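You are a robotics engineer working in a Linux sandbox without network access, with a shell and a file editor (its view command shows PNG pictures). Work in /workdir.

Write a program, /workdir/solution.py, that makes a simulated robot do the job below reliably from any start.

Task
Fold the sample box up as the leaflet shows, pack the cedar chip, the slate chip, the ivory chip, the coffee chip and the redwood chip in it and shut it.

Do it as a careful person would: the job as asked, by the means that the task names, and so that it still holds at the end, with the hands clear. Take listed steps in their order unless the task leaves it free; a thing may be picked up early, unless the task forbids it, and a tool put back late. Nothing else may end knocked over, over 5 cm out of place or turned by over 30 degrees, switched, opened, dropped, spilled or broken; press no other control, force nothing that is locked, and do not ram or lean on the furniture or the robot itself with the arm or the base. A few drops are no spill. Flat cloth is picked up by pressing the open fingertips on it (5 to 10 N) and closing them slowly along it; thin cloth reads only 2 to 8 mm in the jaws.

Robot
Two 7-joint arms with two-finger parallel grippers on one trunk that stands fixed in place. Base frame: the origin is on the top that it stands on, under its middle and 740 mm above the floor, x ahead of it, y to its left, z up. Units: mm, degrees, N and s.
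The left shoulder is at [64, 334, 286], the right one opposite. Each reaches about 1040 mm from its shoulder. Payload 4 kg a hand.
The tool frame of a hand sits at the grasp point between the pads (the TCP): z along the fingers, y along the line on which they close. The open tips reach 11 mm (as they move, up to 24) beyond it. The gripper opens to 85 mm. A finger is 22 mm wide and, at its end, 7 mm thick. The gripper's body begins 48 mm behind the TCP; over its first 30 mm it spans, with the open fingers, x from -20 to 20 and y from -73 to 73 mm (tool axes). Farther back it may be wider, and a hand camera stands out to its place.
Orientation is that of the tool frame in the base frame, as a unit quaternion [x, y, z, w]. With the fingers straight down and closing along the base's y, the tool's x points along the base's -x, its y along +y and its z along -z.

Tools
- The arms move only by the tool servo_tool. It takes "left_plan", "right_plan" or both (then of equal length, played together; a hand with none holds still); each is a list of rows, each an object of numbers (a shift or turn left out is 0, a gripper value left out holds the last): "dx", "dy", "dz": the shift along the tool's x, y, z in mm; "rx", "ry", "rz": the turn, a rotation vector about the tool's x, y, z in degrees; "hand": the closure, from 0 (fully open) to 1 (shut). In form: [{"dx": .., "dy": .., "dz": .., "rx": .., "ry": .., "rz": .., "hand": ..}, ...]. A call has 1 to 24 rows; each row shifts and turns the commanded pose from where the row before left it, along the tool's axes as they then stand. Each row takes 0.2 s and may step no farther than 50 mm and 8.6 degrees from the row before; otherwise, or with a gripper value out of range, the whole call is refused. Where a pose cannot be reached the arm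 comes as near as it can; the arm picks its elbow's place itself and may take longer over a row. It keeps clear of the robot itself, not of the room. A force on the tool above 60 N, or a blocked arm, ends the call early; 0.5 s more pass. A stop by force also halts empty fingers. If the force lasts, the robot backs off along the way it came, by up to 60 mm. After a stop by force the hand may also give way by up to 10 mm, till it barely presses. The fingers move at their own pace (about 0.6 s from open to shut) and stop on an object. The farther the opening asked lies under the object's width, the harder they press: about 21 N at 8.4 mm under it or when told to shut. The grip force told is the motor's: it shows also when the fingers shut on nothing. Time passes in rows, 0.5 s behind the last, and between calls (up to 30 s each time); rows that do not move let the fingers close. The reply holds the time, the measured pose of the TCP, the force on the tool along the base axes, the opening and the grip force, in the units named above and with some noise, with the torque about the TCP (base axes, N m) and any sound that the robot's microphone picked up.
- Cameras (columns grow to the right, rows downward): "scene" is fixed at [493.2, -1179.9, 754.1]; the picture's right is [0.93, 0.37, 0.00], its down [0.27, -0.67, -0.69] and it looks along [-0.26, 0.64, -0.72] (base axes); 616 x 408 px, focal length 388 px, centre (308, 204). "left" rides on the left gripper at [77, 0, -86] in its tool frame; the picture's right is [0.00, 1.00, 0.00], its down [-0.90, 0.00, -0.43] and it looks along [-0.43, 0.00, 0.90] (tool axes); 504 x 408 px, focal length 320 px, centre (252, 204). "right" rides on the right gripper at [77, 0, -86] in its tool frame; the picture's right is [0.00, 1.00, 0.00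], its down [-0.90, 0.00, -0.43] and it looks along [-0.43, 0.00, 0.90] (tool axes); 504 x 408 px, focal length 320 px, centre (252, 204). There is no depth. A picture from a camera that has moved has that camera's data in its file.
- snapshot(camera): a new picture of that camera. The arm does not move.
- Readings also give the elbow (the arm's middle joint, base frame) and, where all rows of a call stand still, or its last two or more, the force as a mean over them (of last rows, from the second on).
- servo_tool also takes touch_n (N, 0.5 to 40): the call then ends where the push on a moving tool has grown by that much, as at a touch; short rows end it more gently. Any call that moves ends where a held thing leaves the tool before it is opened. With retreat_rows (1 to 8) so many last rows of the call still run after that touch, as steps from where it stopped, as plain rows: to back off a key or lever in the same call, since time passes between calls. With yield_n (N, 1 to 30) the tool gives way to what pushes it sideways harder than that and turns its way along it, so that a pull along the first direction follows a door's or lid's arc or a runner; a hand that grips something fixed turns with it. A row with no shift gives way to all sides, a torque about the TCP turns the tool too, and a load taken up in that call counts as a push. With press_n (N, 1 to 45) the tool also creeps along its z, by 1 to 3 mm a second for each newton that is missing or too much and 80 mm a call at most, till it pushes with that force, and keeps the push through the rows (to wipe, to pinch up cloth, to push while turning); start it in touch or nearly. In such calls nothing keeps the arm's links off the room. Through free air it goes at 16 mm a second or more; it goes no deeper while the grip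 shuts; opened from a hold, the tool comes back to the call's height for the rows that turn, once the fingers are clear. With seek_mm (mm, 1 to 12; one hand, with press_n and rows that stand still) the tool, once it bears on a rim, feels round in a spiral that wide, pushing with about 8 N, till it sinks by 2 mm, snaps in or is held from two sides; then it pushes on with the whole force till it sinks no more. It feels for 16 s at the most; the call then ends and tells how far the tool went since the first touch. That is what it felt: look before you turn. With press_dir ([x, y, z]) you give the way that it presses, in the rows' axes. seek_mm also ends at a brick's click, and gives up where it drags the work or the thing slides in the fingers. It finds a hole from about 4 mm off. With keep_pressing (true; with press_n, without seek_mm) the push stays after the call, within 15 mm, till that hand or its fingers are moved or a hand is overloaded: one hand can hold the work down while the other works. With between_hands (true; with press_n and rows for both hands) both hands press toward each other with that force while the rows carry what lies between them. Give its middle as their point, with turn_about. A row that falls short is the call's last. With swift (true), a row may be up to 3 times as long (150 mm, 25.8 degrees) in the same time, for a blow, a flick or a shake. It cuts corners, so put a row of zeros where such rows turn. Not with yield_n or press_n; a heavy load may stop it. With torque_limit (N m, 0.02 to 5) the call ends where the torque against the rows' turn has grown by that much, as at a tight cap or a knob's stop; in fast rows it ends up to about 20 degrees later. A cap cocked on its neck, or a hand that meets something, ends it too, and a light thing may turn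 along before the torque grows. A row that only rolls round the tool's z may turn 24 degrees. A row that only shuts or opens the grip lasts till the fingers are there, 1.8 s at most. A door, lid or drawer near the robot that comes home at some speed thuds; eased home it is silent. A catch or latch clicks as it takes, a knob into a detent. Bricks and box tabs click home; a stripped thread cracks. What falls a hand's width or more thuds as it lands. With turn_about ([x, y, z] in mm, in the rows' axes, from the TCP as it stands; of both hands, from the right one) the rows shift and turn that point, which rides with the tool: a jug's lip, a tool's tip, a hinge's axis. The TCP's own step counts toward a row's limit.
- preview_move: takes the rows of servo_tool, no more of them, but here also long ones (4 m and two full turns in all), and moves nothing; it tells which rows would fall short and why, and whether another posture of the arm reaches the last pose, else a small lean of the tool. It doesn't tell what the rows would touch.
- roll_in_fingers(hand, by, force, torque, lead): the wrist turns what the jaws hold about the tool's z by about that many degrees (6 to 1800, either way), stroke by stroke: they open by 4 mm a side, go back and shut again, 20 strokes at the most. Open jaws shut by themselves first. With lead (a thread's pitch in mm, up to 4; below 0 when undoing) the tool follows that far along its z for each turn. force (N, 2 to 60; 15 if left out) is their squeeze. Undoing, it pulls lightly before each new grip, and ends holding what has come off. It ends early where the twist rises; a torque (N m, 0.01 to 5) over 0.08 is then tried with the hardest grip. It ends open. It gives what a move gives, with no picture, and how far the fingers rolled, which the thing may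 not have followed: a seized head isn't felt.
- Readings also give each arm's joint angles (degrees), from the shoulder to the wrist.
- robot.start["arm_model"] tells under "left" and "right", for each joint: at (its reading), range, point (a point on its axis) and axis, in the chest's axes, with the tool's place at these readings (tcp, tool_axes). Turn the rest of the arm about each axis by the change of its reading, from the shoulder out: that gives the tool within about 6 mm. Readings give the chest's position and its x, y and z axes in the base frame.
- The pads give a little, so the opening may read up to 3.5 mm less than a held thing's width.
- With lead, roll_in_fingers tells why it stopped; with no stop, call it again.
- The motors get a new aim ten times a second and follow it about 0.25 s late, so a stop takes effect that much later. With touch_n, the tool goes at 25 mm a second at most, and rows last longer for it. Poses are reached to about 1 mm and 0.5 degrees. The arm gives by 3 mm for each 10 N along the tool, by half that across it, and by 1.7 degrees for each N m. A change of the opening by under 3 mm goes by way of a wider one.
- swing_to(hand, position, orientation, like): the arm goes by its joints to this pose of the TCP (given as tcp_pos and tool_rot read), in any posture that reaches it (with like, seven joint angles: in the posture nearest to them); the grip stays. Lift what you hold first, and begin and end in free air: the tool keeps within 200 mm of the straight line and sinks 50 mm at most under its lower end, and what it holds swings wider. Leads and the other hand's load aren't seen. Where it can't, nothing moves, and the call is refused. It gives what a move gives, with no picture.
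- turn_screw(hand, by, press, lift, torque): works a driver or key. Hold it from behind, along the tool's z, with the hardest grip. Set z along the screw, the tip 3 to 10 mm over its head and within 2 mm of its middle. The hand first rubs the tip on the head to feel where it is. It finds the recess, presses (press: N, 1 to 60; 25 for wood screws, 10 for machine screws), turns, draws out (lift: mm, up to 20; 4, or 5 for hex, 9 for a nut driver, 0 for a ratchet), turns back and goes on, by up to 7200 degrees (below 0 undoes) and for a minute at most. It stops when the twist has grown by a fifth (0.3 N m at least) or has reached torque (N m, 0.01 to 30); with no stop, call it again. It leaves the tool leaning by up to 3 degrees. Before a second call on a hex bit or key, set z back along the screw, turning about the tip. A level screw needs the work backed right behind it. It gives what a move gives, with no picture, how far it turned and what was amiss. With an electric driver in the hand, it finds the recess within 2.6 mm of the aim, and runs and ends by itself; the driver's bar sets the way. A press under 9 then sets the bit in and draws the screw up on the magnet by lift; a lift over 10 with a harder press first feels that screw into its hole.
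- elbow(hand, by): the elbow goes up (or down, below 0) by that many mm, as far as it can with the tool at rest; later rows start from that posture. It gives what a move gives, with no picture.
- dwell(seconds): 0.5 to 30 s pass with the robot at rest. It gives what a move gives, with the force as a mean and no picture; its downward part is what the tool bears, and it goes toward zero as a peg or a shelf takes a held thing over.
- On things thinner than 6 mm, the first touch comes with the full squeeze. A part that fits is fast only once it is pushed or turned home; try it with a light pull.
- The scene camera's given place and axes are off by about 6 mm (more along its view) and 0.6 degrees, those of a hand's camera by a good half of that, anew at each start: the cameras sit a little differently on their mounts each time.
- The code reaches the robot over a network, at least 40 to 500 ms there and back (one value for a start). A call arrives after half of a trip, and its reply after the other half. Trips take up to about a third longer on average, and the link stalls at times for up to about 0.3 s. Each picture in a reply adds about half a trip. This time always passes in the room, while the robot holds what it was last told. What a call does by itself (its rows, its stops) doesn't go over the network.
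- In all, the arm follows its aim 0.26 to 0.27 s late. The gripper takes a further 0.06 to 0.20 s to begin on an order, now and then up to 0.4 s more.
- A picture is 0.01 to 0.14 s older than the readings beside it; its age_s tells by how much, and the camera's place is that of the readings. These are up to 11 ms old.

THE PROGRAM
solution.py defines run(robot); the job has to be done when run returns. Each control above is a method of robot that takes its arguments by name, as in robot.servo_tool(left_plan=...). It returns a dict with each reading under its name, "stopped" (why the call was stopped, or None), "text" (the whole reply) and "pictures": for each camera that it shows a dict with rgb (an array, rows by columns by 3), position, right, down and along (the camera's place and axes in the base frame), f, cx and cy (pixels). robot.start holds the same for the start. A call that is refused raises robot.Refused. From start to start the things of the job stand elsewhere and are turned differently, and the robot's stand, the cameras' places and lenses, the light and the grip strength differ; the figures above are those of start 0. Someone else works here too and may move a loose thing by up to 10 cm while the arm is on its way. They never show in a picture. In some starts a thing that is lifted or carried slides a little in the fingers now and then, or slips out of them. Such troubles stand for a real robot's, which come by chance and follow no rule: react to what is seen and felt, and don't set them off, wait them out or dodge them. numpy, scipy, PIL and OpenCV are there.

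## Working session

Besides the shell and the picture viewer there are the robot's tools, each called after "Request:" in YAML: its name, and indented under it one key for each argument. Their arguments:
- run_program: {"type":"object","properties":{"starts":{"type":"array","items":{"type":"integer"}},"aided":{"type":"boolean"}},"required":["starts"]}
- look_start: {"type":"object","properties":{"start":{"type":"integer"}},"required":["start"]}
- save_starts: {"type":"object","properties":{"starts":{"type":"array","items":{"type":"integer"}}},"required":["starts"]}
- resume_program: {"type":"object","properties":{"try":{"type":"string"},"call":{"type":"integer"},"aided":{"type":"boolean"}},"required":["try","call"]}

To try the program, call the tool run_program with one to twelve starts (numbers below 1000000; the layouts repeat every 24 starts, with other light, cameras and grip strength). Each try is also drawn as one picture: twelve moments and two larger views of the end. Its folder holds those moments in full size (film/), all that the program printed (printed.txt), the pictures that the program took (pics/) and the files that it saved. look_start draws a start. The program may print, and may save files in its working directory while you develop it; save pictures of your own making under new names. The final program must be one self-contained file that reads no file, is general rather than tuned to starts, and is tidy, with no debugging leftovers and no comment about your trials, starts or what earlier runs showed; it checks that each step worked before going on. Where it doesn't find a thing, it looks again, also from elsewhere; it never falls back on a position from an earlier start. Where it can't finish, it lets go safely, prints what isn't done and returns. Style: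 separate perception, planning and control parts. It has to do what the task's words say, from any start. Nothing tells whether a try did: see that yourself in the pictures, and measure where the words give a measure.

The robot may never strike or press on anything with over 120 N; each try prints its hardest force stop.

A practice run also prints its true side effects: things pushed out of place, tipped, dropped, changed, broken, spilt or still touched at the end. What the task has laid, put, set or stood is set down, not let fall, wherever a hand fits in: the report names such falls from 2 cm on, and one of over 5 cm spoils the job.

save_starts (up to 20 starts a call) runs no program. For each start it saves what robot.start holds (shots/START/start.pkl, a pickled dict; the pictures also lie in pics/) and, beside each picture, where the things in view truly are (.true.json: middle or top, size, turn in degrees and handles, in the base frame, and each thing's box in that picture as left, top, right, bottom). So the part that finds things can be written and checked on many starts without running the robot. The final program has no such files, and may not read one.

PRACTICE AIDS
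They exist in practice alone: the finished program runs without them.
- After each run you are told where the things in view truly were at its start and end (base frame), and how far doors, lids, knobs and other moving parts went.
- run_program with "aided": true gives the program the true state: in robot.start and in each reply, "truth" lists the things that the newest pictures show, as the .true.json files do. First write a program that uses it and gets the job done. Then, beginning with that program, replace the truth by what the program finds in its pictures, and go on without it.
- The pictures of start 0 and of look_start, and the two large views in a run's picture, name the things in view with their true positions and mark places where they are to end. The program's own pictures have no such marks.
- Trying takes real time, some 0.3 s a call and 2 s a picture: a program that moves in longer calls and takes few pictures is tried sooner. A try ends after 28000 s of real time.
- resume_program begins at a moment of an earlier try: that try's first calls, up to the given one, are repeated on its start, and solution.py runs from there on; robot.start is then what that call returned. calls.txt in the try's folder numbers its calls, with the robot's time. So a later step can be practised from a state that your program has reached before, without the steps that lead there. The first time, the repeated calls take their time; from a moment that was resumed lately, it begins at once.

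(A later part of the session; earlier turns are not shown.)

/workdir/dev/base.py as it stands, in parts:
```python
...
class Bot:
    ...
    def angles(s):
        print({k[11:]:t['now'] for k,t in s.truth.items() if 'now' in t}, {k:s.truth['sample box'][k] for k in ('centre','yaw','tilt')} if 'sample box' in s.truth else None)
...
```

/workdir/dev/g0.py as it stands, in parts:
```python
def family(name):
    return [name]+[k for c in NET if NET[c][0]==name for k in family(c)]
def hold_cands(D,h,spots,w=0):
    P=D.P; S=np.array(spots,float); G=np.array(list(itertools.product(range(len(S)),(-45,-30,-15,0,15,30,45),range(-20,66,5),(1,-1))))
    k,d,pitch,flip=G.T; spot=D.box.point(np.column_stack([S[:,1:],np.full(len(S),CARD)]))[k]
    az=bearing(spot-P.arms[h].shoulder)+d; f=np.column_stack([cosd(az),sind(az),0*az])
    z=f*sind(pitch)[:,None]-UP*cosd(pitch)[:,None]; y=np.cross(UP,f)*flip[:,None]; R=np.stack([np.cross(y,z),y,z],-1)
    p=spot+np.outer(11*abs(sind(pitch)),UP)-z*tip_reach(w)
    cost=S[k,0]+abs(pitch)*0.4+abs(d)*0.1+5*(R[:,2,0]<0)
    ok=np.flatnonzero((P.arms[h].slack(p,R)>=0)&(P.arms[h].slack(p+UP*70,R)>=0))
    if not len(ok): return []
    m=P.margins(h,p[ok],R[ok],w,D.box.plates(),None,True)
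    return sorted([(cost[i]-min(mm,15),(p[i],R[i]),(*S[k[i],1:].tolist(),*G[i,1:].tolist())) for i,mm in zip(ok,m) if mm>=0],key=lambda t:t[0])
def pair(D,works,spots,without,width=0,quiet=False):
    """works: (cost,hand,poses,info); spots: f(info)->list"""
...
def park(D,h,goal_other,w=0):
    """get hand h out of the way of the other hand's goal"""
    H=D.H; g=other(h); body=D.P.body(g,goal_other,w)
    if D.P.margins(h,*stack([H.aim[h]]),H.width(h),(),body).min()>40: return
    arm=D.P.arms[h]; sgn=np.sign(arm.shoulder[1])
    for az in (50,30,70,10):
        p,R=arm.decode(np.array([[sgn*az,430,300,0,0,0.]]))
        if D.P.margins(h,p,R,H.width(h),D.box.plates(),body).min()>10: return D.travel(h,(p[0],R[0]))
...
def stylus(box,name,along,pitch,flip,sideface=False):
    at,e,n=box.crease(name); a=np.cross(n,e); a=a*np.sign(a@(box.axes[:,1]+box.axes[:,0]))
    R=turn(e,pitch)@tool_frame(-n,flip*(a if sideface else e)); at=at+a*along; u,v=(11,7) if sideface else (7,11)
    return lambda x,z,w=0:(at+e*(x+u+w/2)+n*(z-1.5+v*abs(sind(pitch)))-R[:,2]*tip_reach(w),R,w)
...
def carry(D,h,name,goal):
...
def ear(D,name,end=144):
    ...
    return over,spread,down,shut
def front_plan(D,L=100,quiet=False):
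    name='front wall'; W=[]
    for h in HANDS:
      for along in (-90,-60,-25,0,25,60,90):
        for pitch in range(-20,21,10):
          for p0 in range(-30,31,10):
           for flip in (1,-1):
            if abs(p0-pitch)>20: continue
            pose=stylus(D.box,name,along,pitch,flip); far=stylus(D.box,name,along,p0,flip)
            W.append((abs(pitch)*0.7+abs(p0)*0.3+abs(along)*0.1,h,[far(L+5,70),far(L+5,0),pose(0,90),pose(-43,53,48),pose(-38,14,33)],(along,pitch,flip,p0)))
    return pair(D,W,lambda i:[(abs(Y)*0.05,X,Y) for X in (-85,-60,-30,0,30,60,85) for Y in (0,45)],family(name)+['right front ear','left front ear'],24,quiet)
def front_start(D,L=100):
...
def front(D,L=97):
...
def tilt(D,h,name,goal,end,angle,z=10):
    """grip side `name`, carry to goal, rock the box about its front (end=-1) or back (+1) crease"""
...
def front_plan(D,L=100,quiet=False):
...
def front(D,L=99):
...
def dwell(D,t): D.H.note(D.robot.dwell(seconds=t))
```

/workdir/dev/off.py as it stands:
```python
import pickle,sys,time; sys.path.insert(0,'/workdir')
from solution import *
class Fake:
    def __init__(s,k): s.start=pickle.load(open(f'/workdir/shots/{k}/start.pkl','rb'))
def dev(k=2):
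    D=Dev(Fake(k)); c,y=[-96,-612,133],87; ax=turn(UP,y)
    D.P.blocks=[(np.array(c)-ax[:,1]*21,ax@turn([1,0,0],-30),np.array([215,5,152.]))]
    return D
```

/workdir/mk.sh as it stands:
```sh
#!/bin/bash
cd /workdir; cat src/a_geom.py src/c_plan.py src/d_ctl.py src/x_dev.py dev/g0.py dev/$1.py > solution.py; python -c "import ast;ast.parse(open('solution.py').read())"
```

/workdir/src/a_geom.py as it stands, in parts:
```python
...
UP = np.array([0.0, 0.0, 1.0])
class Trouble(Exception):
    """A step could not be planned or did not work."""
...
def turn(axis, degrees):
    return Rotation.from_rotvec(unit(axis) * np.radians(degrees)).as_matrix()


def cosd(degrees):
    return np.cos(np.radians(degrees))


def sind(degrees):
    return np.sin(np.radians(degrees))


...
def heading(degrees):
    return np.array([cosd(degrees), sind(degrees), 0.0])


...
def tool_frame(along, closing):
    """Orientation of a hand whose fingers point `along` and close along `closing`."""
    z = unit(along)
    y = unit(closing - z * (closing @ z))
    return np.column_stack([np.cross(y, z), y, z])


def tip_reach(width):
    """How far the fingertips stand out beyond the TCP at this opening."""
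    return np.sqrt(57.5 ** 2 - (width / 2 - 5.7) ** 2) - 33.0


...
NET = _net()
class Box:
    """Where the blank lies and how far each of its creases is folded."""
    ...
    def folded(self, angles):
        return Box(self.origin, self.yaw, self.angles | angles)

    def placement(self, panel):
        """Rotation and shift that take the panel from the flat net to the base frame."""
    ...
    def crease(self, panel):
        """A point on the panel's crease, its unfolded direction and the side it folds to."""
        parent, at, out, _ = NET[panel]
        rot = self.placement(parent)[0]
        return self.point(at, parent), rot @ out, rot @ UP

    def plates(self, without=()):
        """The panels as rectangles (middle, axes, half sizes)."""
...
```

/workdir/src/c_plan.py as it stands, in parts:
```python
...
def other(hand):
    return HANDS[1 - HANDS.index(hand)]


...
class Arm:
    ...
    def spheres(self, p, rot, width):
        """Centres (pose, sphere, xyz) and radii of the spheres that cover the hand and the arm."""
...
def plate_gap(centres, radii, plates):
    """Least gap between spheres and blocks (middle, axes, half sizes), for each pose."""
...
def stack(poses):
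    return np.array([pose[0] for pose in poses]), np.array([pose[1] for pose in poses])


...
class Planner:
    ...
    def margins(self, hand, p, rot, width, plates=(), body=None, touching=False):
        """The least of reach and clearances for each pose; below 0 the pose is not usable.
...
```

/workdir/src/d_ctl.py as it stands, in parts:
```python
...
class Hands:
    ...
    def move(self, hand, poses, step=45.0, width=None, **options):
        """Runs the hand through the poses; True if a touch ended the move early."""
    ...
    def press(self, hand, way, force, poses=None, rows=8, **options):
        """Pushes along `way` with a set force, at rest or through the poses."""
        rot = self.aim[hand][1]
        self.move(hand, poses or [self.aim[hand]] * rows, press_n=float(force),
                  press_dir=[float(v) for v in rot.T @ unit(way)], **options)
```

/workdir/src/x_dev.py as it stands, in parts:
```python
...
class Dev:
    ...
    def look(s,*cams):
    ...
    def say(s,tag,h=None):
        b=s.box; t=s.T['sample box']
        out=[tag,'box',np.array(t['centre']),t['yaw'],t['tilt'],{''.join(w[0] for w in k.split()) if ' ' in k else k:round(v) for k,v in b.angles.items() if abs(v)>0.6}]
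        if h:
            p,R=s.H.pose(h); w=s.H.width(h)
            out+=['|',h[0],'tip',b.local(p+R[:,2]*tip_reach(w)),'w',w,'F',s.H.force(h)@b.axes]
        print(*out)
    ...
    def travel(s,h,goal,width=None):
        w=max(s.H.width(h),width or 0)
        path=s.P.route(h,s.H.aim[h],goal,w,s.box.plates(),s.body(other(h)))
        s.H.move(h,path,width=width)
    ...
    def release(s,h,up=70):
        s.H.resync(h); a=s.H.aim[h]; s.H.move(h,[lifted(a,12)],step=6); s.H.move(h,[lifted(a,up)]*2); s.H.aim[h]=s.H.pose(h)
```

```bash
cd /workdir; cut -c1-190 runs/047_start2/printed.txt | grep -E "^(end|free)" | head -8; python - <<'EOF'
s=open('/workdir/dev/g0.py').read()
s=s.replace("m=P.margins(h,p[ok],R[ok],w,D.box.plates(),None,True)\n","m=P.margins(h,p[ok],R[ok],w,D.box.plates(),None,True)\n    if getattr(D,'swept',None): m=np.minimum(m,2*(plate_gap(*P.arms[h].spheres(p[ok],R[ok],w),D.swept)-10))\n")
i=s.rindex("def front_plan")
s=s[:i]+s[i:].replace("    return pair(D,W,","    D.swept=[pl for a in (30,60,90,135) for pl in D.box.folded({'front wall':90,'wall top':min(a,90),'inner wall':max(a-90,0)}).plates(set(NET)-{'inner wall'})]\n    return pair(D,W,",1)
open('/workdir/dev/g0.py','w').write(s)
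EOF
cat > dev/g2.py <<'EOF'
def run(robot):
    D=Dev(robot); H=D.H; D.leaf=([-96,-612,133],87); D.look('scene','right','left')
    front(D); D.look(); D.say('FRONT')
EOF
./mk.sh g2; tail -45 runs/047_start2/calls.txt | head -16 | tr '\n' ';'
```

```text
free box [ 249. -556.    2.] -177.0 0 {'ls': 88, 'lfe': -18, 'lbe': -18} | r tip [-123.8  -14.1   87.6] w 0.0 F [ 0.5 -0.6 -0.2]
end box [ 312. -571.    2.] -157.0 0 {'rs': 153, 'rfe': -55, 'rbe': -54, 'ls': 88, 'lfe': -18, 'lbe': -18} | r tip [87.8 -0.7 20.2] w 0.1 F [ 6.2 -1.   5. ]
free box [ 312. -571.    2.] -157.0 0 {'rs': 91, 'rfe': -29, 'rbe': -29, 'ls': 88, 'lfe': -18, 'lbe': -18} | r tip [134.1  -2.1  98.6] w 0.1 F [-0.4 -0.7 -0.1]
end box [ 306. -574.    2.] -157.0 0 {'rs': 91, 'rfe': -29, 'rbe': -29, 'ls': 81, 'lfe': 150, 'lbe': -18} | r tip [-74.5 -55.   25.3] w 0.1 F [ 0.5 -0.3  0. ]
free box [ 306. -574.    2.] -157.0 0 {'rs': 91, 'rfe': -29, 'rbe': -29, 'ls': 78, 'lfe': 89, 'lbe': -18} | r tip [-67.9 -84.8  95.2] w 0.1 F [-0.4  1.3  0.1]
end box [ 311. -575.    2.] -158.0 0 {'wt': 1, 'rs': 85, 'rfe': 151, 'rbe': -29, 'ls': 78, 'lfe': 85, 'lbe': -18} | r tip [ 78.3 -55.2  23.5] w 0.1 F [-0.5 -0.2  0.3]
free box [ 311. -575.    2.] -158.0 0 {'wt': 1, 'rs': 83, 'rfe': 90, 'rbe': -29, 'ls': 78, 'lfe': 85, 'lbe': -18} | r tip [ 70.3 -83.4  94.1] w 0.1 F [-0.7  0.1  0.4]
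free box [ 326. -525.    2.] 138.0 0 {'fw': 30, 'wt': 1, 'lid': -1, 'rs': 83, 'rfe': 88, 'rbe': -29, 'ls': 89, 'lfe': 88, 'lbe': -18} | r tip [-118.7  -52.9  108.5] w 39.8 F [-0.1  0.6 -0.8]
119 244.8 s snapshot;120 250.5 s servo_tool;121 256.0 s servo_tool;122 258.6 s servo_tool;123 263.3 s servo_tool;124 263.5 s snapshot;125 266.0 s servo_tool;126 272.7 s dwell;127 272.9 s snapshot;128 273.2 s snapshot;129 275.6 s servo_tool;130 278.1 s servo_tool;131 278.3 s snapshot;132 282.2 s servo_tool;133 287.9 s servo_tool;134 293.6 s servo_tool;
```

Request:
resume_program:
  try: "runs/047_start2"
  call: 131
  aided: true

```text
start 2: the program crashed; ended at 279 s after 3 calls; force stops 0; side effects: none; picture: runs/048_start2/film.png
truly, at the start (base frame, mm): sample box middle [285.0, -547.0, 2.0], turned -179.0 degrees; cedar chip middle [235.0, -258.0, 10.0], turned -21.0 degrees; sample box inside top [285.0, -548.0, 3.0], turned -179.0 degrees; slate chip middle [335.0, -249.0, 10.0], turned -178.0 degrees; ivory chip middle [273.0, -144.0, 10.0], turned 155.0 degrees; coffee chip middle [152.0, -151.0, 10.0], turned -4.0 degrees; redwood chip middle [144.0, -254.0, 10.0], turned -98.0 degrees; sample box left side middle [420.0, -544.0, 2.0], turned to 0.0 degrees (shut 90.0, open 0.0); sample box left back ear middle [422.0, -654.0, 2.0], turned to 0.0 degrees (shut 90.0, open 0.0); sample box left front ear middle [418.0, -431.0, 2.0], turned to -0.0 degrees (shut 90.0, open 0.0); sample box left lid wing middle [415.0, -763.0, 2.0], turned to 0.0 degrees (shut 90.0, open 0.0); sample box back wall middle [287.0, -657.0, 2.0], turned to -0.0 degrees (shut 90.0, open 0.0); sample box front wall middle [282.0, -436.0, 2.0], turned to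 -0.0 degrees (shut 90.0, open 0.0); sample box lid middle [289.0, -763.0, 2.0], turned to 0.0 degrees (shut 90.0, open 0.0); sample box wall top middle [282.0, -408.0, 2.0], turned to -0.0 degrees (shut 90.0, open 0.0); sample box inner wall middle [281.0, -382.0, 2.0], turned to -0.0 degrees (shut 90.0, open 0.0)
truly, at the end (base frame, mm): sample box middle [326.0, -525.0, 2.0], turned 138.0 degrees; cedar chip middle [235.0, -258.0, 10.0], turned -21.0 degrees; sample box inside top [325.0, -527.0, 3.0], turned 138.0 degrees; coffee chip middle [152.0, -151.0, 10.0], turned -4.0 degrees; redwood chip middle [144.0, -254.0, 10.0], turned -98.0 degrees; sample box left side middle [409.0, -600.0, 26.0], turned to 88.6 degrees (shut 90.0, open 0.0); sample box left front ear middle [444.0, -518.0, 26.0], turned to 88.2 degrees (shut 90.0, open 0.0); sample box front wall middle [398.0, -445.0, 14.0], turned to 30.5 degrees (shut 90.0, open 0.0); sample box wall top middle [414.0, -428.0, 28.0], turned to 1.3 degrees (shut 90.0, open 0.0); sample box left back ear middle [343.0, -687.0, 25.0], turned to -18.2 degrees (shut 90.0, open 0.0); sample box inner wall middle [429.0, -411.0, 42.0], turned to 0.3 degrees (shut 90.0, open 0.0); sample box back wall middle [252.0, -607.0, 2.0], turned to 0.0 degrees (shut 90.0, open 0.0); sample box right side middle [241.0, -448.0, 26.0], turned to 82.8 degrees (shut 90.0, open 0.0); sample box left lid wing middle [272.0, -772.0, 2.0], turned to 0.0 degrees (shut 90.0, open 0.0); sample box right back ear middle [160.0, -519.0, 24.0], turned to -28.8 degrees (shut 90.0, open 0.0); sample box lid middle [181.0, -686.0, 2.0], turned to -0.0 degrees (shut 90.0, open 0.0)
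truly, parts that move: sample box left side turns from 90 (shut) to 0 (open) degrees: 0 at the start, 0 to 149.1 on the way, 88.6 at the end; sample box left back ear turns from 90 (shut) to 0 (open) degrees: 0 at the start, -38.3 to 0 on the way, -18.2 at the end; sample box left front ear turns from 90 (shut) to 0 (open) degrees: -0 at the start, -38.4 to 152 on the way, 88.2 at the end; sample box left lid wing turns from 90 (shut) to 0 (open) degrees: 0 at the start, 0 to 0.1 on the way, 0 at the end; sample box back wall turns from 90 (shut) to 0 (open) degrees: -0 at the start, -2.2 to 0.1 on the way, 0 at the end; sample box front wall turns from 90 (shut) to 0 (open) degrees: -0 at the start, -0.1 to 57.7 on the way, 30.5 at the end; sample box lid turns from 90 (shut) to 0 (open) degrees: 0 at the start, -1.3 to 0.1 on the way, -0 at the end; sample box wall top turns from 90 (shut) to 0 (open) degrees: -0 at the start, -0 to 1.5 on the way, 1.3 at the end
Traceback (most recent call last):
  File "solution.py", line 757, in run
    front(D); D.look(); D.say('FRONT')
    ~~~~~^^^
  File "solution.py", line 737, in front
    h,poses,info,hp=front_plan(D); g=other(h); along,pitch,flip,p0=info
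                    ~~~~~~~~~~^^^
  File "solution.py", line 717, in front_plan
    return pair(D,W,lambda i:[(abs(X-i[0])*0.4+abs(Y)*0.02,X,Y) for X in (-75,-50,-25,0,25,50,75) for Y in (0,35,70)],family(name)+['right front ear','left front ear'],24,quiet)
  File "solution.py", line 522, in pair
    if not best: raise Trouble(f'no pair {len(W)}')
                 ^^^^^^^^^^^^^^^^^^^^^^^^^^^^^^^^^^
<run_path>.Trouble: no pair 117
```

```bash
cd /workdir
cat > dev/m1.py <<'EOF'
import sys; sys.path.insert(0,'dev')
from off import *
D=dev(2)
ang={'right side':88,'left side':88,'right front ear':88,'left front ear':88,'front wall':33}
for yaw in (170,190,210,230,250,270,290,310,330,350):
    row=[]
    for xy in ((240,-540),(300,-540),(240,-610),(300,-610),(270,-680)):
        D.box=Box(xy,yaw,ang)
        try:
            b=front_plan(D,quiet=True); row.append('%4d %s %4d %3d'%(b[0],b[1][0],b[3][0]-b[5][0],b[3][1]))
        except Trouble: row.append('      -        ')
    print(yaw,' | '.join(row),flush=True)
EOF
time python dev/m1.py
```

```text
170       -         |       -         |       -         |       -         |       -        
190       -         |       -         |       -         |       -         |       -        
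210       -         |       -         |       -         |       -         |       -        
230       -         |       -         |       -         |       -         |       -        
250   14 r    0 -20 |   19 r    0 -10 |       -         |       -         |       -        
270    3 r    0 -10 |    1 r    0 -10 |   11 r    0 -10 |   15 r    0 -10 |       -        
290   -3 r    0 -10 |    0 r    0 -10 |    0 r    0 -10 |    0 r    0   0 |       -        
310   -9 r    0 -10 |  -10 r    0   0 |   -9 r    0   0 |   -8 r    0   0 |       -        
330  -11 r    0 -10 |  -15 r    0   0 |  -12 r    0   0 |  -10 r    0   0 |    6 r    0   0
350  -16 r    0   0 |  -18 r    0   0 |  -14 r    0   0 |  -12 r    0   0 |    1 r    0   0
real	0m13.619s
user	0m19.656s
sys	0m0.279s
```

```bash
cd /workdir; cat > dev/g2.py <<'EOF'
def run(robot):
    D=Dev(robot); H=D.H; D.leaf=([-96,-612,133],87); D.look('scene','right','left')
    carry(D,'right','left side',Box((290,-590),215))
    carry(D,'right','right side',Box((275,-590),288))
    front(D); D.look(); D.say('FRONT')
EOF
./mk.sh g2
```

```text
(no output)
```

Request:
resume_program:
  try: "runs/047_start2"
  call: 131
  aided: true

```text
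start 2: the program ran to its end; ended at 355 s after 61 calls; force stops 0; side effects: none; picture: runs/049_start2/film.png
truly, at the start (base frame, mm): sample box middle [285.0, -547.0, 2.0], turned -179.0 degrees; cedar chip middle [235.0, -258.0, 10.0], turned -21.0 degrees; sample box inside top [285.0, -548.0, 3.0], turned -179.0 degrees; slate chip middle [335.0, -249.0, 10.0], turned -178.0 degrees; ivory chip middle [273.0, -144.0, 10.0], turned 155.0 degrees; coffee chip middle [152.0, -151.0, 10.0], turned -4.0 degrees; redwood chip middle [144.0, -254.0, 10.0], turned -98.0 degrees; sample box left side middle [420.0, -544.0, 2.0], turned to 0.0 degrees (shut 90.0, open 0.0); sample box left back ear middle [422.0, -654.0, 2.0], turned to 0.0 degrees (shut 90.0, open 0.0); sample box left front ear middle [418.0, -431.0, 2.0], turned to -0.0 degrees (shut 90.0, open 0.0); sample box left lid wing middle [415.0, -763.0, 2.0], turned to 0.0 degrees (shut 90.0, open 0.0); sample box back wall middle [287.0, -657.0, 2.0], turned to -0.0 degrees (shut 90.0, open 0.0); sample box front wall middle [282.0, -436.0, 2.0], turned to -0.0 degrees (shut 90.0, open 0.0); sample box lid middle [289.0, -763.0, 2.0], turned to 0.0 degrees (shut 90.0, open 0.0); sample box wall top middle [282.0, -408.0, 2.0], turned to -0.0 degrees (shut 90.0, open 0.0); sample box inner wall middle [281.0, -382.0, 2.0], turned to -0.0 degrees (shut 90.0, open 0.0)
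truly, at the end (base frame, mm): sample box middle [278.0, -593.0, 2.0], turned -72.0 degrees; cedar chip middle [235.0, -258.0, 10.0], turned -21.0 degrees; sample box inside top [280.0, -592.0, 3.0], turned -72.0 degrees; slate chip middle [335.0, -249.0, 10.0], turned -178.0 degrees; ivory chip middle [273.0, -144.0, 10.0], turned 155.0 degrees; coffee chip middle [152.0, -151.0, 10.0], turned -4.0 degrees; redwood chip middle [144.0, -254.0, 10.0], turned -98.0 degrees; sample box left back ear middle [344.0, -444.0, 25.0], turned to -18.2 degrees (shut 90.0, open 0.0); sample box wall top middle [199.0, -619.0, 50.0], turned to 78.9 degrees (shut 90.0, open 0.0); sample box left side middle [243.0, -487.0, 26.0], turned to 89.6 degrees (shut 90.0, open 0.0); sample box back wall middle [383.0, -558.0, 2.0], turned to 0.1 degrees (shut 90.0, open 0.0); sample box inner wall middle [202.0, -618.0, 27.0], turned to 100.1 degrees (shut 90.0, open 0.0); sample box front wall middle [195.0, -620.0, 26.0], turned to 89.5 degrees (shut 90.0, open 0.0); sample box left lid wing middle [447.0, -405.0, 2.0], turned to 0.1 degrees (shut 90.0, open 0.0); sample box lid middle [483.0, -525.0, 2.0], turned to -0.2 degrees (shut 90.0, open 0.0); sample box right side middle [313.0, -699.0, 26.0], turned to 90.0 degrees (shut 90.0, open 0.0)
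truly, parts that move: sample box left side turns from 90 (shut) to 0 (open) degrees: 0 at the start, 0 to 90.1 on the way, 89.6 at the end; sample box left back ear turns from 90 (shut) to 0 (open) degrees: 0 at the start, -18.2 to 0 on the way, -18.2 at the end; sample box left front ear turns from 90 (shut) to 0 (open) degrees: -0 at the start, -0 to 88.8 on the way, 88.8 at the end; sample box left lid wing turns from 90 (shut) to 0 (open) degrees: 0 at the start, 0 to 0.1 on the way, 0.1 at the end; sample box back wall turns from 90 (shut) to 0 (open) degrees: -0 at the start, -0.3 to 0.4 on the way, 0.1 at the end; sample box front wall turns from 90 (shut) to 0 (open) degrees: -0 at the start, -0 to 90.5 on the way, 89.5 at the end; sample box lid turns from 90 (shut) to 0 (open) degrees: 0 at the start, -0.6 to 0.2 on the way, -0.2 at the end; sample box wall top turns from 90 (shut) to 0 (open) degrees: -0 at the start, -2.2 to 97.9 on the way, 78.9 at the end
iw': 15, 'rs': 90, 'rfe': 88, 'rbe': -29, 'ls': 88, 'lfe': 88, 'lbe': -18} | r tip [-49.8 -99.9  92.8] w 0.0 F [ 1.7 -2.   6.7]
      M 0.14 holder [-3.7  4.2 22.8] [2.7 4.4 0.1] []
over1 box [ 283. -598.    1.] -72.0 0 {'fw': 80, 'wt': 36, 'iw': 14, 'rs': 90, 'rfe': 88, 'rbe': -29, 'ls': 88, 'lfe': 89, 'lbe': -18} | r tip [-49.9 -71.2  87.2] w 0.0 F [-1.3 -1.1  6.2]
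      M 0.23 holder [-2.7  3.5 22.8] [2.8 4.3 0.1] []
over2 box [ 283. -598.    2.] -72.0 0 {'fw': 90, 'wt': 46, 'iw': 12, 'rs': 90, 'rfe': 88, 'rbe': -29, 'ls': 88, 'lfe': 89, 'lbe': -18} | r tip [-49.8 -58.5  72.8] w 0.0 F [ 0.9 -1.4  5.2]
      M 0.28 holder [-3.7  4.2 22.6] [2.8 4.3 0.1] []
over box [ 283. -598.    2.] -72.0 0 {'fw': 90, 'wt': 76, 'iw': 11, 'rs': 90, 'rfe': 88, 'rbe': -29, 'ls': 89, 'lfe': 89, 'lbe': -18} | r tip [-49.7 -52.1  54.7] w 0.0 F [ 0.6 -0.5  4.9]
      M 0.23 holder [-2.7  3.9 22.3] [2.8 4.2 0.1] []
spread box [ 283. -598.    2.] -72.0 0 {'fw': 84, 'wt': 85, 'iw': 9, 'rs': 90, 'rfe': 88, 'rbe': -29, 'ls': 88, 'lfe': 89, 'lbe': -18} | r tip [-50.1 -74.5  54.4] w 48.2 F [2.  0.5 3.2]
      M 0.03 holder [-2.9  3.5 22.4] [2.8 4.1 0.1] []
down1 box [ 283. -598.    1.] -72.0 0 {'fw': 85, 'wt': 92, 'iw': 21, 'rs': 90, 'rfe': 88, 'rbe': -29, 'ls': 90, 'lfe': 89, 'lbe': -18} | r tip [-50.2 -71.4  40.8] w 43.3 F [-0.1  1.4  6.3]
      M 0.09 holder [-2.2  4.5 22. ] [2.9 4.  0.1] []
down box [ 283. -598.    2.] -72.0 0 {'fw': 90, 'wt': 98, 'iw': 46, 'rs': 90, 'rfe': 88, 'rbe': -29, 'ls': 90, 'lfe': 89, 'lbe': -18} | r tip [-49.7 -71.6  16.5] w 33.1 F [0.6 2.2 4.5]
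      M 0.07 holder [-2.9  3.9 23.6] [3.  4.  0.1] []
shut1 box [ 283. -598.    1.] -72.0 0 {'fw': 89, 'wt': 89, 'iw': 73, 'rs': 90, 'rfe': 88, 'rbe': -29, 'ls': 90, 'lfe': 89, 'lbe': -18} | r tip [-49.6 -78.3  15. ] w 21.6 F [-1.3  7.8  9.7]
      M 0.04 holder [-2.4  4.5 22.6] [ 3.2  3.6 -0.2] []
shut box [ 282. -598.    1.] -72.0 0 {'fw': 89, 'wt': 75, 'iw': 95, 'rs': 90, 'rfe': 88, 'rbe': -29, 'ls': 90, 'lfe': 89, 'lbe': -18} | r tip [-49.5 -80.9  15.7] w 15.7 F [-1.3  2.8 10.9]
      M 0.1 holder [-2.6  3.1 22.4] [ 3.2  2.8 -0.1] []
free box [ 282. -598.    2.] -72.0 0 {'fw': 90, 'wt': 78, 'iw': 100, 'rs': 90, 'rfe': 88, 'rbe': -29, 'ls': 90, 'lfe': 89, 'lbe': -18} | r tip [-51.3 -82.7  99. ] w 30.5 F [-0.3 -0.   0. ]
      M 0.0 holder [-4.4  3.1 24.6] [ 3.3  3.  -0.1] []
FRONT box [ 278. -593.    2.] -72.0 0 {'fw': 90, 'wt': 79, 'iw': 100, 'rs': 90, 'rfe': 88, 'rbe': -29, 'ls': 90, 'lfe': 89, 'lbe': -18}
```

```bash
cd /workdir; cut -c1-200 runs/049_start2/printed.txt | head -9; grep -i -n "click" -r runs/049_start2/*.txt | head; tail -8 runs/049_start2/calls.txt | tr '\n' ';'
```

```text
 best right 26.0 (0, 0)
carried box [ 292. -593.    2.] -145.0 0 {'fw': 30, 'wt': 1, 'rs': 83, 'rfe': 88, 'rbe': -29, 'ls': 89, 'lfe': 88, 'lbe': -18} | r tip [-111.6   -4.   101.8] w 40.0 F [ 0.2  0.2 -0.3]
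 best right 21.2 (0, 0)
carried box [ 277. -591.    2.] -72.0 0 {'fw': 30, 'wt': 1, 'rs': 90, 'rfe': 88, 'rbe': -29, 'ls': 88, 'lfe': 88, 'lbe': -18} | r tip [116.   -2.  100.8] w 40.0 F [-0.1 -0.1  0.2]
 pair 1.9 right [-50, -10, 1, -15] (-50.0, 70.0, 0, 35, -1)
hold box [ 279. -596.    2.] -72.0 0 {'fw': 29, 'wt': 1, 'rs': 90, 'rfe': 88, 'rbe': -29, 'ls': 88, 'lfe': 88, 'lbe': -18} | l tip [-54.3  67.1   8.6] w 0.0 F [-7.4 -0.  22.4]
92 box [ 283. -597.    2.] -72.0 0 {'fw': 64, 'wt': 30, 'iw': 15, 'rs': 90, 'rfe': 88, 'rbe': -29, 'ls': 88, 'lfe': 88, 'lbe': -18} | r tip [-49.8 -99.9  92.8] w 0.0 F [ 1.7 -2.   6.7]
      M 0.14 holder [-3.7  4.2 22.8] [2.7 4.4 0.1] []
over1 box [ 283. -598.    1.] -72.0 0 {'fw': 80, 'wt': 36, 'iw': 14, 'rs': 90, 'rfe': 88, 'rbe': -29, 'ls': 88, 'lfe': 89, 'lbe': -18} | r tip [-49.9 -71.2  87.2] w 0.0 F [-1.3 -1.1  6.2]
185 347.6 s snapshot;186 350.7 s servo_tool;187 350.9 s snapshot;188 351.2 s snapshot;189 351.5 s snapshot;190 352.8 s servo_tool;191 354.9 s servo_tool;192 355.1 s snapshot;
```

View /workdir/runs/049_start2/film.png

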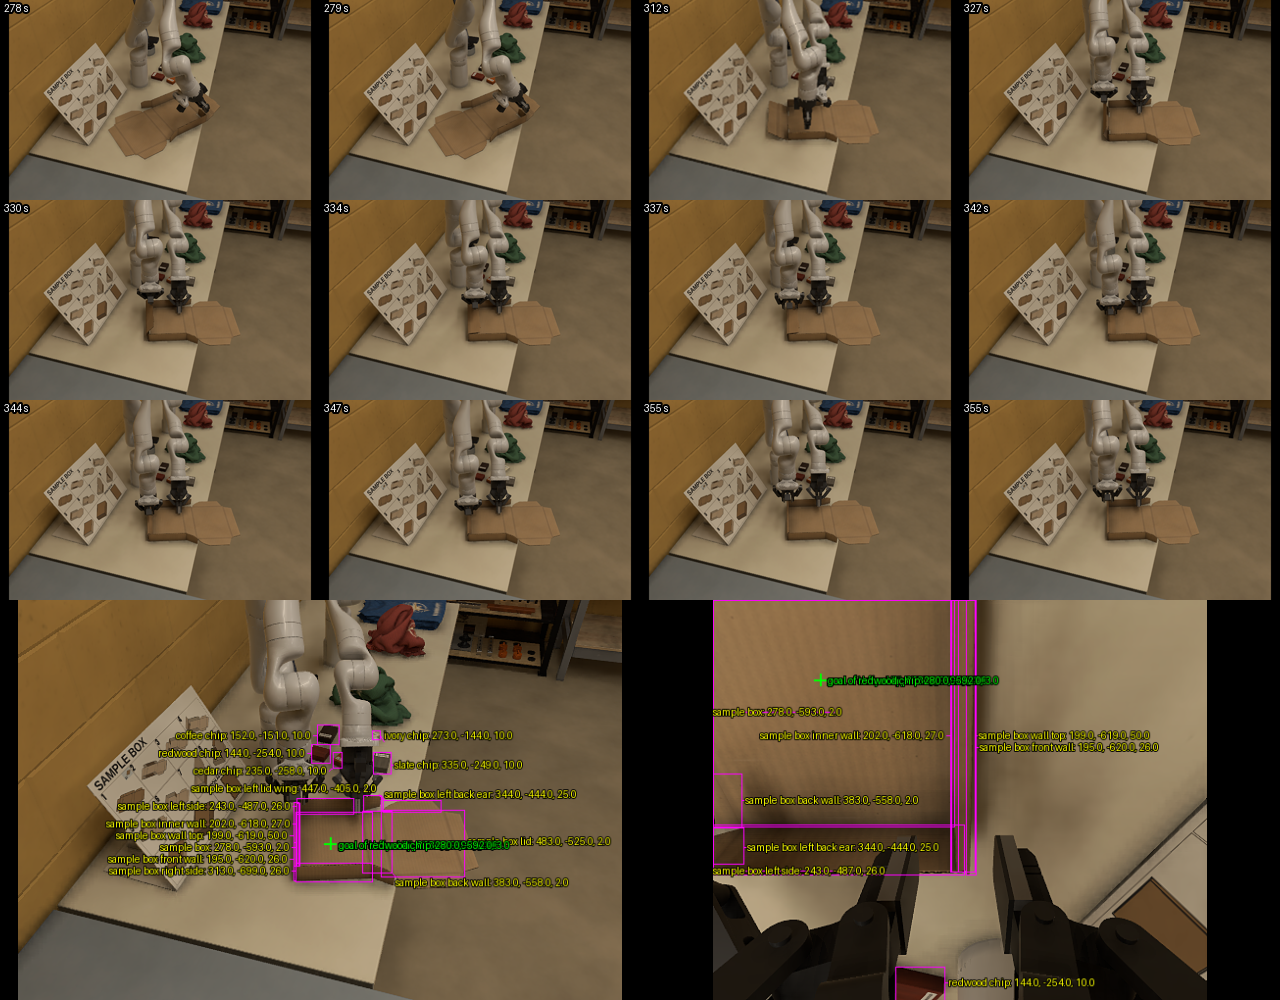

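```bash
cd /workdir; cat > dev/g3.py <<'EOF'
def run(robot):
    D=Dev(robot); H=D.H; D.leaf=([-96,-612,133],87); D.look('scene','right','left'); h='right'
    def rep(tag): print(H.reading['text'][:160].replace('\n',' / ')); D.look('scene',h); D.say(tag,h); print(D.sounds, H.reading[h+'_gripper_force']); D.sounds=[]
    pose=stylus(D.box,'front wall',0,0,1)
    park(D,'left',pose(-25,80,30)[:2])
    D.travel(h,pose(-25.5,90,30)[:2],30); H.move(h,[pose(-25.5,9,30)],step=15); rep('down')
    H.move(h,[pose(-10.5-w/2,9,w) for w in (20,12,0,0,0,0,0)]); rep('shut'); dwell(D,3); rep('held')
    H.move(h,[pose(-25.5,9,30)]*3+[pose(-25.5,70,30)]); rep('open')
    H.move(h,[pose(-10.5,70,0)]*3+[pose(-10.5,55,0)]); H.press(h,-UP,15,rows=12); rep('press'); D.release(h); rep('free')
    print(H.reading['text'])
EOF
./mk.sh g3
```

```text
(no output)
```

Request:
resume_program:
  try: "runs/049_start2"
  call: 192
  aided: true

```text
start 2: the program ran to its end; ended at 391 s after 26 calls; force stops 0; side effects: none; picture: runs/050_start2/film.png
truly, at the start (base frame, mm): sample box middle [285.0, -547.0, 2.0], turned -179.0 degrees; cedar chip middle [235.0, -258.0, 10.0], turned -21.0 degrees; sample box inside top [285.0, -548.0, 3.0], turned -179.0 degrees; slate chip middle [335.0, -249.0, 10.0], turned -178.0 degrees; ivory chip middle [273.0, -144.0, 10.0], turned 155.0 degrees; coffee chip middle [152.0, -151.0, 10.0], turned -4.0 degrees; redwood chip middle [144.0, -254.0, 10.0], turned -98.0 degrees; sample box left side middle [420.0, -544.0, 2.0], turned to 0.0 degrees (shut 90.0, open 0.0); sample box left back ear middle [422.0, -654.0, 2.0], turned to 0.0 degrees (shut 90.0, open 0.0); sample box left front ear middle [418.0, -431.0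, 2.0], turned to -0.0 degrees (shut 90.0, open 0.0); sample box left lid wing middle [415.0, -763.0, 2.0], turned to 0.0 degrees (shut 90.0, open 0.0); sample box back wall middle [287.0, -657.0, 2.0], turned to -0.0 degrees (shut 90.0, open 0.0); sample box front wall middle [282.0, -436.0, 2.0], turned to -0.0 degrees (shut 90.0, open 0.0); sample box lid middle [289.0, -763.0, 2.0], turned to 0.0 degrees (shut 90.0, open 0.0); sample box wall top middle [282.0, -408.0, 2.0], turned to -0.0 degrees (shut 90.0, open 0.0); sample box inner wall middle [281.0, -382.0, 2.0], turned to -0.0 degrees (shut 90.0, open 0.0)
truly, at the end (base frame, mm): sample box middle [278.0, -592.0, 2.0], turned -72.0 degrees; cedar chip middle [235.0, -258.0, 10.0], turned -21.0 degrees; sample box inside top [280.0, -592.0, 3.0], turned -72.0 degrees; slate chip middle [335.0, -249.0, 10.0], turned -178.0 degrees; ivory chip middle [273.0, -144.0, 10.0], turned 155.0 degrees; coffee chip middle [152.0, -151.0, 10.0], turned -4.0 degrees; redwood chip middle [144.0, -254.0, 10.0], turned -98.0 degrees; sample box wall top middle [199.0, -618.0, 50.0], turned to 83.8 degrees (shut 90.0, open 0.0); sample box inner wall middle [202.0, -617.0, 27.0], turned to 95.3 degrees (shut 90.0, open 0.0); sample box front wall middle [195.0, -619.0, 26.0], turned to 89.4 degrees (shut 90.0, open 0.0); sample box right side middle [312.0, -698.0, 26.0], turned to 89.9 degrees (shut 90.0, open 0.0); sample box left side middle [244.0, -486.0, 26.0], turned to 89.5 degrees (shut 90.0, open 0.0); sample box back wall middle [383.0, -558.0, 2.0], turned to 0.1 degrees (shut 90.0, open 0.0); sample box right back ear middle [418.0, -678.0, 25.0], turned to -28.8 degrees (shut 90.0, open 0.0); sample box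 left back ear middle [345.0, -444.0, 25.0], turned to -18.1 degrees (shut 90.0, open 0.0); leaflet middle [-96.0, -612.0, 133.0], turned 87.0 degrees
truly, parts that move: sample box left side turns from 90 (shut) to 0 (open) degrees: 0 at the start, 0 to 90.1 on the way, 89.5 at the end; sample box left back ear turns from 90 (shut) to 0 (open) degrees: 0 at the start, -18.2 to 0 on the way, -18.1 at the end; sample box left front ear turns from 90 (shut) to 0 (open) degrees: -0 at the start, -0 to 90.2 on the way, 89.6 at the end; sample box left lid wing turns from 90 (shut) to 0 (open) degrees: 0 at the start, 0 to 0.1 on the way, 0.1 at the end; sample box back wall turns from 90 (shut) to 0 (open) degrees: -0 at the start, -0.3 to 0.4 on the way, 0.1 at the end; sample box front wall turns from 90 (shut) to 0 (open) degrees: -0 at the start, -0 to 90.5 on the way, 89.4 at the end; sample box lid turns from 90 (shut) to 0 (open) degrees: 0 at the start, -0.6 to 0.2 on the way, -0.2 at the end; sample box wall top turns from 90 (shut) to 0 (open) degrees: -0 at the start, -2.2 to 97.9 on the way, 83.8 at the end
1.8] / left_tool_rot: [0.906, 0.422, 0.0, -0.001] / left_force: [0.2, 0.5, 0.6] / left_mean force: [-0.03, -0.04, 0.02] / l
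shut box [ 278. -592.    2.] -72.0 0 {'fw': 90, 'wt': 80, 'iw': 101, 'rs': 90, 'rbe': -29, 'ls': 90, 'lfe': 90, 'lbe': -18} | r tip [  2.3 -83.1   9.4] w 9.4 F [-0.3  0.2  0.9]
[] 44.9
time_s: 379.0 / left_tcp_pos: [334.1, 659.6, 301.8] / left_tool_rot: [0.906, 0.422, 0.0, -0.001] / left_force: [-0.2, 0.2, 1.2] / left_mean force: [0.01, 0.1, -0.05] / le
held box [ 278. -592.    2.] -72.0 0 {'fw': 90, 'wt': 80, 'iw': 101, 'rs': 90, 'rbe': -29, 'ls': 90, 'lfe': 90, 'lbe': -18} | r tip [  2.2 -83.1   9.4] w 9.4 F [-0.3  0.1 -1.1]
[] 44.9
time_s: 381.6 / left_tcp_pos: [334.0, 659.6, 302.0] / left_tool_rot: [0.906, 0.422, 0.0, -0.001] / left_force: [-0.2, 0.6, -0.6] / left_moment: [0.04, -0.01, -0.02] / lef
open box [ 278. -592.    2.] -72.0 0 {'fw': 90, 'wt': 80, 'iw': 99, 'rs': 90, 'rbe': -29, 'ls': 90, 'lfe': 90, 'lbe': -18} | r tip [  2.3 -85.2  69.4] w 29.9 F [ 0.3 -0.8 -1.5]
[] 0.1
time_s: 387.3 / left_tcp_pos: [334.1, 658.8, 301.4] / left_tool_rot: [0.906, 0.422, 0.0, -0.001] / left_force: [-0.7, 0.4, -0.2] / left_mean force: [0.13, 0.13, -0.08] / 
press box [ 278. -592.    2.] -72.0 0 {'fw': 90, 'wt': 84, 'iw': 95, 'rs': 90, 'rbe': -29, 'ls': 90, 'lfe': 90, 'lbe': -18} | r tip [  2.  -82.8  50.8] w 0.1 F [-3.1 -0.7 13.2]
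['heard: click, click'] 34.8
time_s: 390.4 / left_tcp_pos: [334.1, 658.7, 301.7] / left_tool_rot: [0.906, 0.422, 0.0, -0.001] / left_force: [1.3, 0.1, -0.7] / left_moment: [0.0, -0.01, -0.01] / left_
free box [ 278. -592.    2.] -72.0 0 {'fw': 89, 'wt': 84, 'iw': 95, 'rs': 90, 'rbe': -29, 'ls': 90, 'lfe': 90, 'lbe': -18} | r tip [  1.9 -81.8 115.7] w 0.1 F [-0.3 -0.7  0.6]
[] 35.6
time_s: 390.4
left_tcp_pos: [334.1, 658.7, 301.7]
left_tool_rot: [0.906, 0.422, 0.0, -0.001]
left_force: [1.3, 0.1, -0.7]
left_moment: [0.0, -0.01, -0.01]
left_width: 0.0
left_gripper_force: 35.3
left_joint angles: [-19.8, 19.6, 42.9, 88.2, -13.5, 77.5, 13.9]
left_elbow: [194.7, 387.7, 679.8]
right_tcp_pos: [200.7, -619.1, 139.9]
right_tool_rot: [0.808, -0.589, 0.001, -0.001]
right_force: [-0.8, 0.1, 0.6]
right_moment: [0.0, -0.01, 0.0]
right_width: 0.1
right_gripper_force: 35.6
right_joint angles: [-67.1, 16.5, -3.3, 123.4, 1.4, 40.1, -9.3]
right_elbow: [102.8, -439.6, 690.6]
right joints allow a turn about the tool's z of: [250.0, -270.0]
chest position: [0.1, -0.0, 285.9]
chest axes: [[1.0, 0.0, 0.0], [0.0, 1.0, 0.0], [0.0, 0.0, 1.0]]
```

```bash
cd /workdir
tail -2 runs/050_start2/calls.txt; cat >> dev/g0.py <<'EOF'
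def crimp_path(b,name,skew,flip,m0=50,end=142,r=19):
    L=40 if 'wing' in name else 38; lam=b.angles['back wall']; c5=b.angles['lid']; f0=b.angles[name]
    def pose(phi,m=0,w=0,k=1,back=0):
        s=b.folded({'back wall':lam*k+2*(1-k),'lid':c5*k}); c,e,n=s.crease(name)
        if 'wing' in name: c=c+s.placement('lid')[0][:,1]*8
        u=e*cosd(phi)+n*sind(phi); v=n*cosd(phi)-e*sind(phi)
        zt=-(e*cosd(phi+m)+n*sind(phi+m)); y=n*cosd(phi+m)-e*sind(phi+m)
        R=turn(y,skew)@tool_frame(zt,flip*y); tip=c+u*(r+9*abs(sind(skew)))+v*1.5-y*max(w,3)/2
        return tip-R[:,2]*(tip_reach(max(w,3))+back),R,w
    M=max(m0-f0,0)
    path=[pose(f0,M,45,back=70),pose(f0,M,45,back=2)]+[pose(f0+M-m,m,(L-r)*sind(m)+3 if m else 0) for m in np.linspace(M,0,5)]+[pose(f0+M)]*2
    path+=[pose(p,k=k) for p,k in ((70,0.5),(90,0),(115,0),(end,0))]+[pose(110,k=0),pose(end*0.6,k=0.3),pose(end*0.6)]
    p,R,_=path[-1]
    return path+[(p,R,25)]*3+[(p-R[:,2]*70,R,25)]
def crimp_best(D,h,name,quiet=False):
    b=D.box; out=[]
    for skew in (-30,-15,0,15,30):
        for flip in (1,-1):
            path=crimp_path(b,name,skew,flip)
            m=D.P.margins(h,*stack(path),12,(),None,True).min()
            out.append((abs(skew)*0.3-min(m,15)+(1000 if m<0 else 0),m,skew,flip,path))
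    return min(out,key=lambda t:t[0])
def crimp(D,h,name):
    H=D.H; _,m,skew,flip,path=crimp_best(D,h,name); print(' crimp',name,m,skew,flip)
    if m<-5: raise Trouble('crimp')
    def rep(tag): D.look('scene',h); D.say(tag,h)
    park(D,other(h),path[0][:2],45); D.travel(h,path[0][:2],45); H.move(h,path[1:2],step=15); rep('at')
    H.move(h,path[2:9],step=10); rep('grip'); H.move(h,path[9:11],step=15); rep('flat'); H.move(h,path[11:13],step=15); dwell(D,10); rep('end')
    H.move(h,path[13:],step=15); rep('free')
EOF
cat > dev/m1.py <<'EOF'
import sys; sys.path.insert(0,'dev')
from off import *
D=dev(2)
ang={'right side':88,'left side':88,'right front ear':88,'left front ear':88,'front wall':90,'wall top':90,'inner wall':90,'back wall':28}
for yaw in range(0,360,20):
    row=[]
    for lid in ((220,-560),(320,-560),(220,-720),(320,-720)):
        xy=np.array(lid)-200*heading(yaw+90)[:2]; D.box=Box(xy,yaw,ang)
        row.append(' '.join('%4d'%crimp_best(D,'right',n)[1] for n in ('left lid wing','right lid wing','lid flap')))
    print('%3d'%yaw,' | '.join(row),flush=True)
EOF
cat > dev/g2.py <<'EOF'
def run(robot):
    D=Dev(robot); H=D.H; D.leaf=([-96,-612,133],87); D.look('scene','right','left')
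    ear(D,'left back ear'); D.look(); ear(D,'right back ear'); D.look()
    tilt(D,'right','right side',Box((270,-590),270),1,50)
EOF
./mk.sh g2; time python dev/m1.py
```

```text
217 390.6 s snapshot
218 390.9 s snapshot
  0  -37  -30   21 |   13  -55   12 |  -17   -3   20 |   24  -51   21
 20    9   -7   12 |   11  -21   21 |    9    0   11 |   22    1   13
 40    0   13  -19 |   19   11   12 |    0   24   17 |    6    4   11
 60  -19   22   12 |    6   18   12 |  -40   24   21 |  -36   24   21
 80  -38   22   21 |  -27   22   21 |  -35   17   21 |  -76   24   21
100  -49   11   21 |  -55   22   12 |  -71    9   21 |  -96   24   21
120  -27  -20   21 |  -39   11   17 |  -88  -40   21 | -128   11   21
140   16 -112   11 |  -23  -21   21 |  -39    3   21 | -120  -28   21
160   25  -23   21 |  -24  -68   20 |    4    4   21 |  -57   -4   21
180   25    4   12 |    8   19   21 |   24   11   21 |    3   13    6
200   25   19   12 |   13   19   21 |   25   19   12 |   21   24    5
220   19   19  -15 |   17   12   12 |   14   25   21 |   25   11   12
240   19   16   12 |   10   20   12 |    9   16   21 |   16   24    0
260    1   25   21 |   19   11   21 |   11  -47   21 |   12  -37   19
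280  -70   18   21 |   17    4   21 |  -67  -97   21 |   -6  -92   21
300  -65    8   21 |  -83  -26   21 |  -48  -77   21 |  -58 -133   21
320  -49  -61   21 |  -57  -21   21 |  -25  -43   21 |  -14 -111   21
340  -61  -43   21 |  -34  -50   17 |   -9  -60   21 |   23  -64   21
real	0m8.519s
user	0m8.319s
sys	0m0.112s
```

Request:
resume_program:
  try: "runs/050_start2"
  call: 218
  aided: true

```text
start 2: the program crashed; ended at 392 s after 3 calls; force stops 0; side effects: none; picture: runs/051_start2/film.png
truly, at the start (base frame, mm): sample box middle [285.0, -547.0, 2.0], turned -179.0 degrees; cedar chip middle [235.0, -258.0, 10.0], turned -21.0 degrees; sample box inside top [285.0, -548.0, 3.0], turned -179.0 degrees; slate chip middle [335.0, -249.0, 10.0], turned -178.0 degrees; ivory chip middle [273.0, -144.0, 10.0], turned 155.0 degrees; coffee chip middle [152.0, -151.0, 10.0], turned -4.0 degrees; redwood chip middle [144.0, -254.0, 10.0], turned -98.0 degrees; sample box left side middle [420.0, -544.0, 2.0], turned to 0.0 degrees (shut 90.0, open 0.0); sample box left back ear middle [422.0, -654.0, 2.0], turned to 0.0 degrees (shut 90.0, open 0.0); sample box left front ear middle [418.0, -431.0, 2.0], turned to -0.0 degrees (shut 90.0, open 0.0); sample box left lid wing middle [415.0, -763.0, 2.0], turned to 0.0 degrees (shut 90.0, open 0.0); sample box back wall middle [287.0, -657.0, 2.0], turned to -0.0 degrees (shut 90.0, open 0.0); sample box front wall middle [282.0, -436.0, 2.0], turned to -0.0 degrees (shut 90.0, open 0.0); sample box lid middle [289.0, -763.0, 2.0], turned to 0.0 degrees (shut 90.0, open 0.0); sample box wall top middle [282.0, -408.0, 2.0], turned to -0.0 degrees (shut 90.0, open 0.0); sample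 box inner wall middle [281.0, -382.0, 2.0], turned to -0.0 degrees (shut 90.0, open 0.0)
truly, at the end (base frame, mm): sample box middle [278.0, -592.0, 2.0], turned -72.0 degrees; cedar chip middle [235.0, -258.0, 10.0], turned -21.0 degrees; sample box inside top [280.0, -592.0, 3.0], turned -72.0 degrees; slate chip middle [335.0, -249.0, 10.0], turned -178.0 degrees; ivory chip middle [273.0, -144.0, 10.0], turned 155.0 degrees; coffee chip middle [152.0, -151.0, 10.0], turned -4.0 degrees; redwood chip middle [144.0, -254.0, 10.0], turned -98.0 degrees; sample box wall top middle [199.0, -618.0, 50.0], turned to 83.8 degrees (shut 90.0, open 0.0); sample box inner wall middle [202.0, -617.0, 27.0], turned to 95.3 degrees (shut 90.0, open 0.0); sample box front wall middle [195.0, -619.0, 26.0], turned to 89.4 degrees (shut 90.0, open 0.0); sample box right side middle [312.0, -698.0, 26.0], turned to 89.9 degrees (shut 90.0, open 0.0); sample box left side middle [244.0, -486.0, 26.0], turned to 89.5 degrees (shut 90.0, open 0.0); sample box back wall middle [383.0, -558.0, 2.0], turned to 0.1 degrees (shut 90.0, open 0.0); sample box right back ear middle [418.0, -678.0, 25.0], turned to -28.8 degrees (shut 90.0, open 0.0); sample box left back ear middle [345.0, -444.0, 25.0], turned to -18.1 degrees (shut 90.0, open 0.0); leaflet middle [-96.0, -612.0, 133.0], turned 87.0 degrees
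truly, parts that move: sample box left side turns from 90 (shut) to 0 (open) degrees: 0 at the start, 0 to 89.6 on the way, 89.5 at the end; sample box left back ear turns from 90 (shut) to 0 (open) degrees: 0 at the start, -18.2 to 0 on the way, -18.1 at the end; sample box left front ear turns from 90 (shut) to 0 (open) degrees: -0 at the start, -0 to -0 on the way, -0 at the end; sample box left lid wing turns from 90 (shut) to 0 (open) degrees: 0 at the start, 0 to 0.1 on the way, 0.1 at the end; sample box back wall turns from 90 (shut) to 0 (open) degrees: -0 at the start, -0 to 0.1 on the way, 0.1 at the end; sample box front wall turns from 90 (shut) to 0 (open) degrees: -0 at the start, -0 to 89.7 on the way, 89.4 at the end; sample box lid turns from 90 (shut) to 0 (open) degrees: 0 at the start, -0.2 to 0 on the way, -0.2 at the end; sample box wall top turns from 90 (shut) to 0 (open) degrees: -0 at the start, -0 to 83.8 on the way, 83.8 at the end
Traceback (most recent call last):
  File "solution.py", line 786, in run
    ear(D,'left back ear'); D.look(); ear(D,'right back ear'); D.look()
    ~~~^^^^^^^^^^^^^^^^^^^
  File "solution.py", line 635, in ear
    h,poses,info,hp=pair(D,W,lambda i:[(abs(X)*0.05,-s*X,Y) for X in (0,35,70) for Y in (-30,0,40)],family(NET[name][0])); g=other(h)
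                    ~~~~^^^^^^^^^^^^^^^^^^^^^^^^^^^^^^^^^^^^^^^^^^^^^^^^^^^^^^^^^^^^^^^^^^^^^^^^^^^^^^^^^^^^^^^^^^^^^^^^^
  File "solution.py", line 522, in pair
    if not best: raise Trouble(f'no pair {len(W)}')
                 ^^^^^^^^^^^^^^^^^^^^^^^^^^^^^^^^^^
<run_path>.Trouble: no pair 21
```

```bash
cd /workdir; python - <<'EOF'
s=open('/workdir/dev/g0.py').read()
s=s.replace("lambda i:[(abs(X)*0.05,-s*X,Y) for X in (0,35,70) for Y in (-30,0,40)],family(NET[name][0]))","lambda i:[(0.02*abs(Y),X,Y) for X in (-70,0,70) for Y in (-40,0,40,200,260)],family(NET[name][0]))")
open('/workdir/dev/g0.py','w').write(s)
EOF
cat > dev/g2.py <<'EOF'
def run(robot):
    D=Dev(robot); H=D.H; D.leaf=([-96,-612,133],87); D.look('scene','right','left')
    ear(D,'left back ear'); D.look(); ear(D,'right back ear'); D.look()
    tilt(D,'right','right side',Box((260,-530),210),1,50)
    for n in ('left lid wing','right lid wing','lid flap'):
        D.look(); crimp(D,'right',n)
EOF
./mk.sh g2
```

```text
(no output)
```

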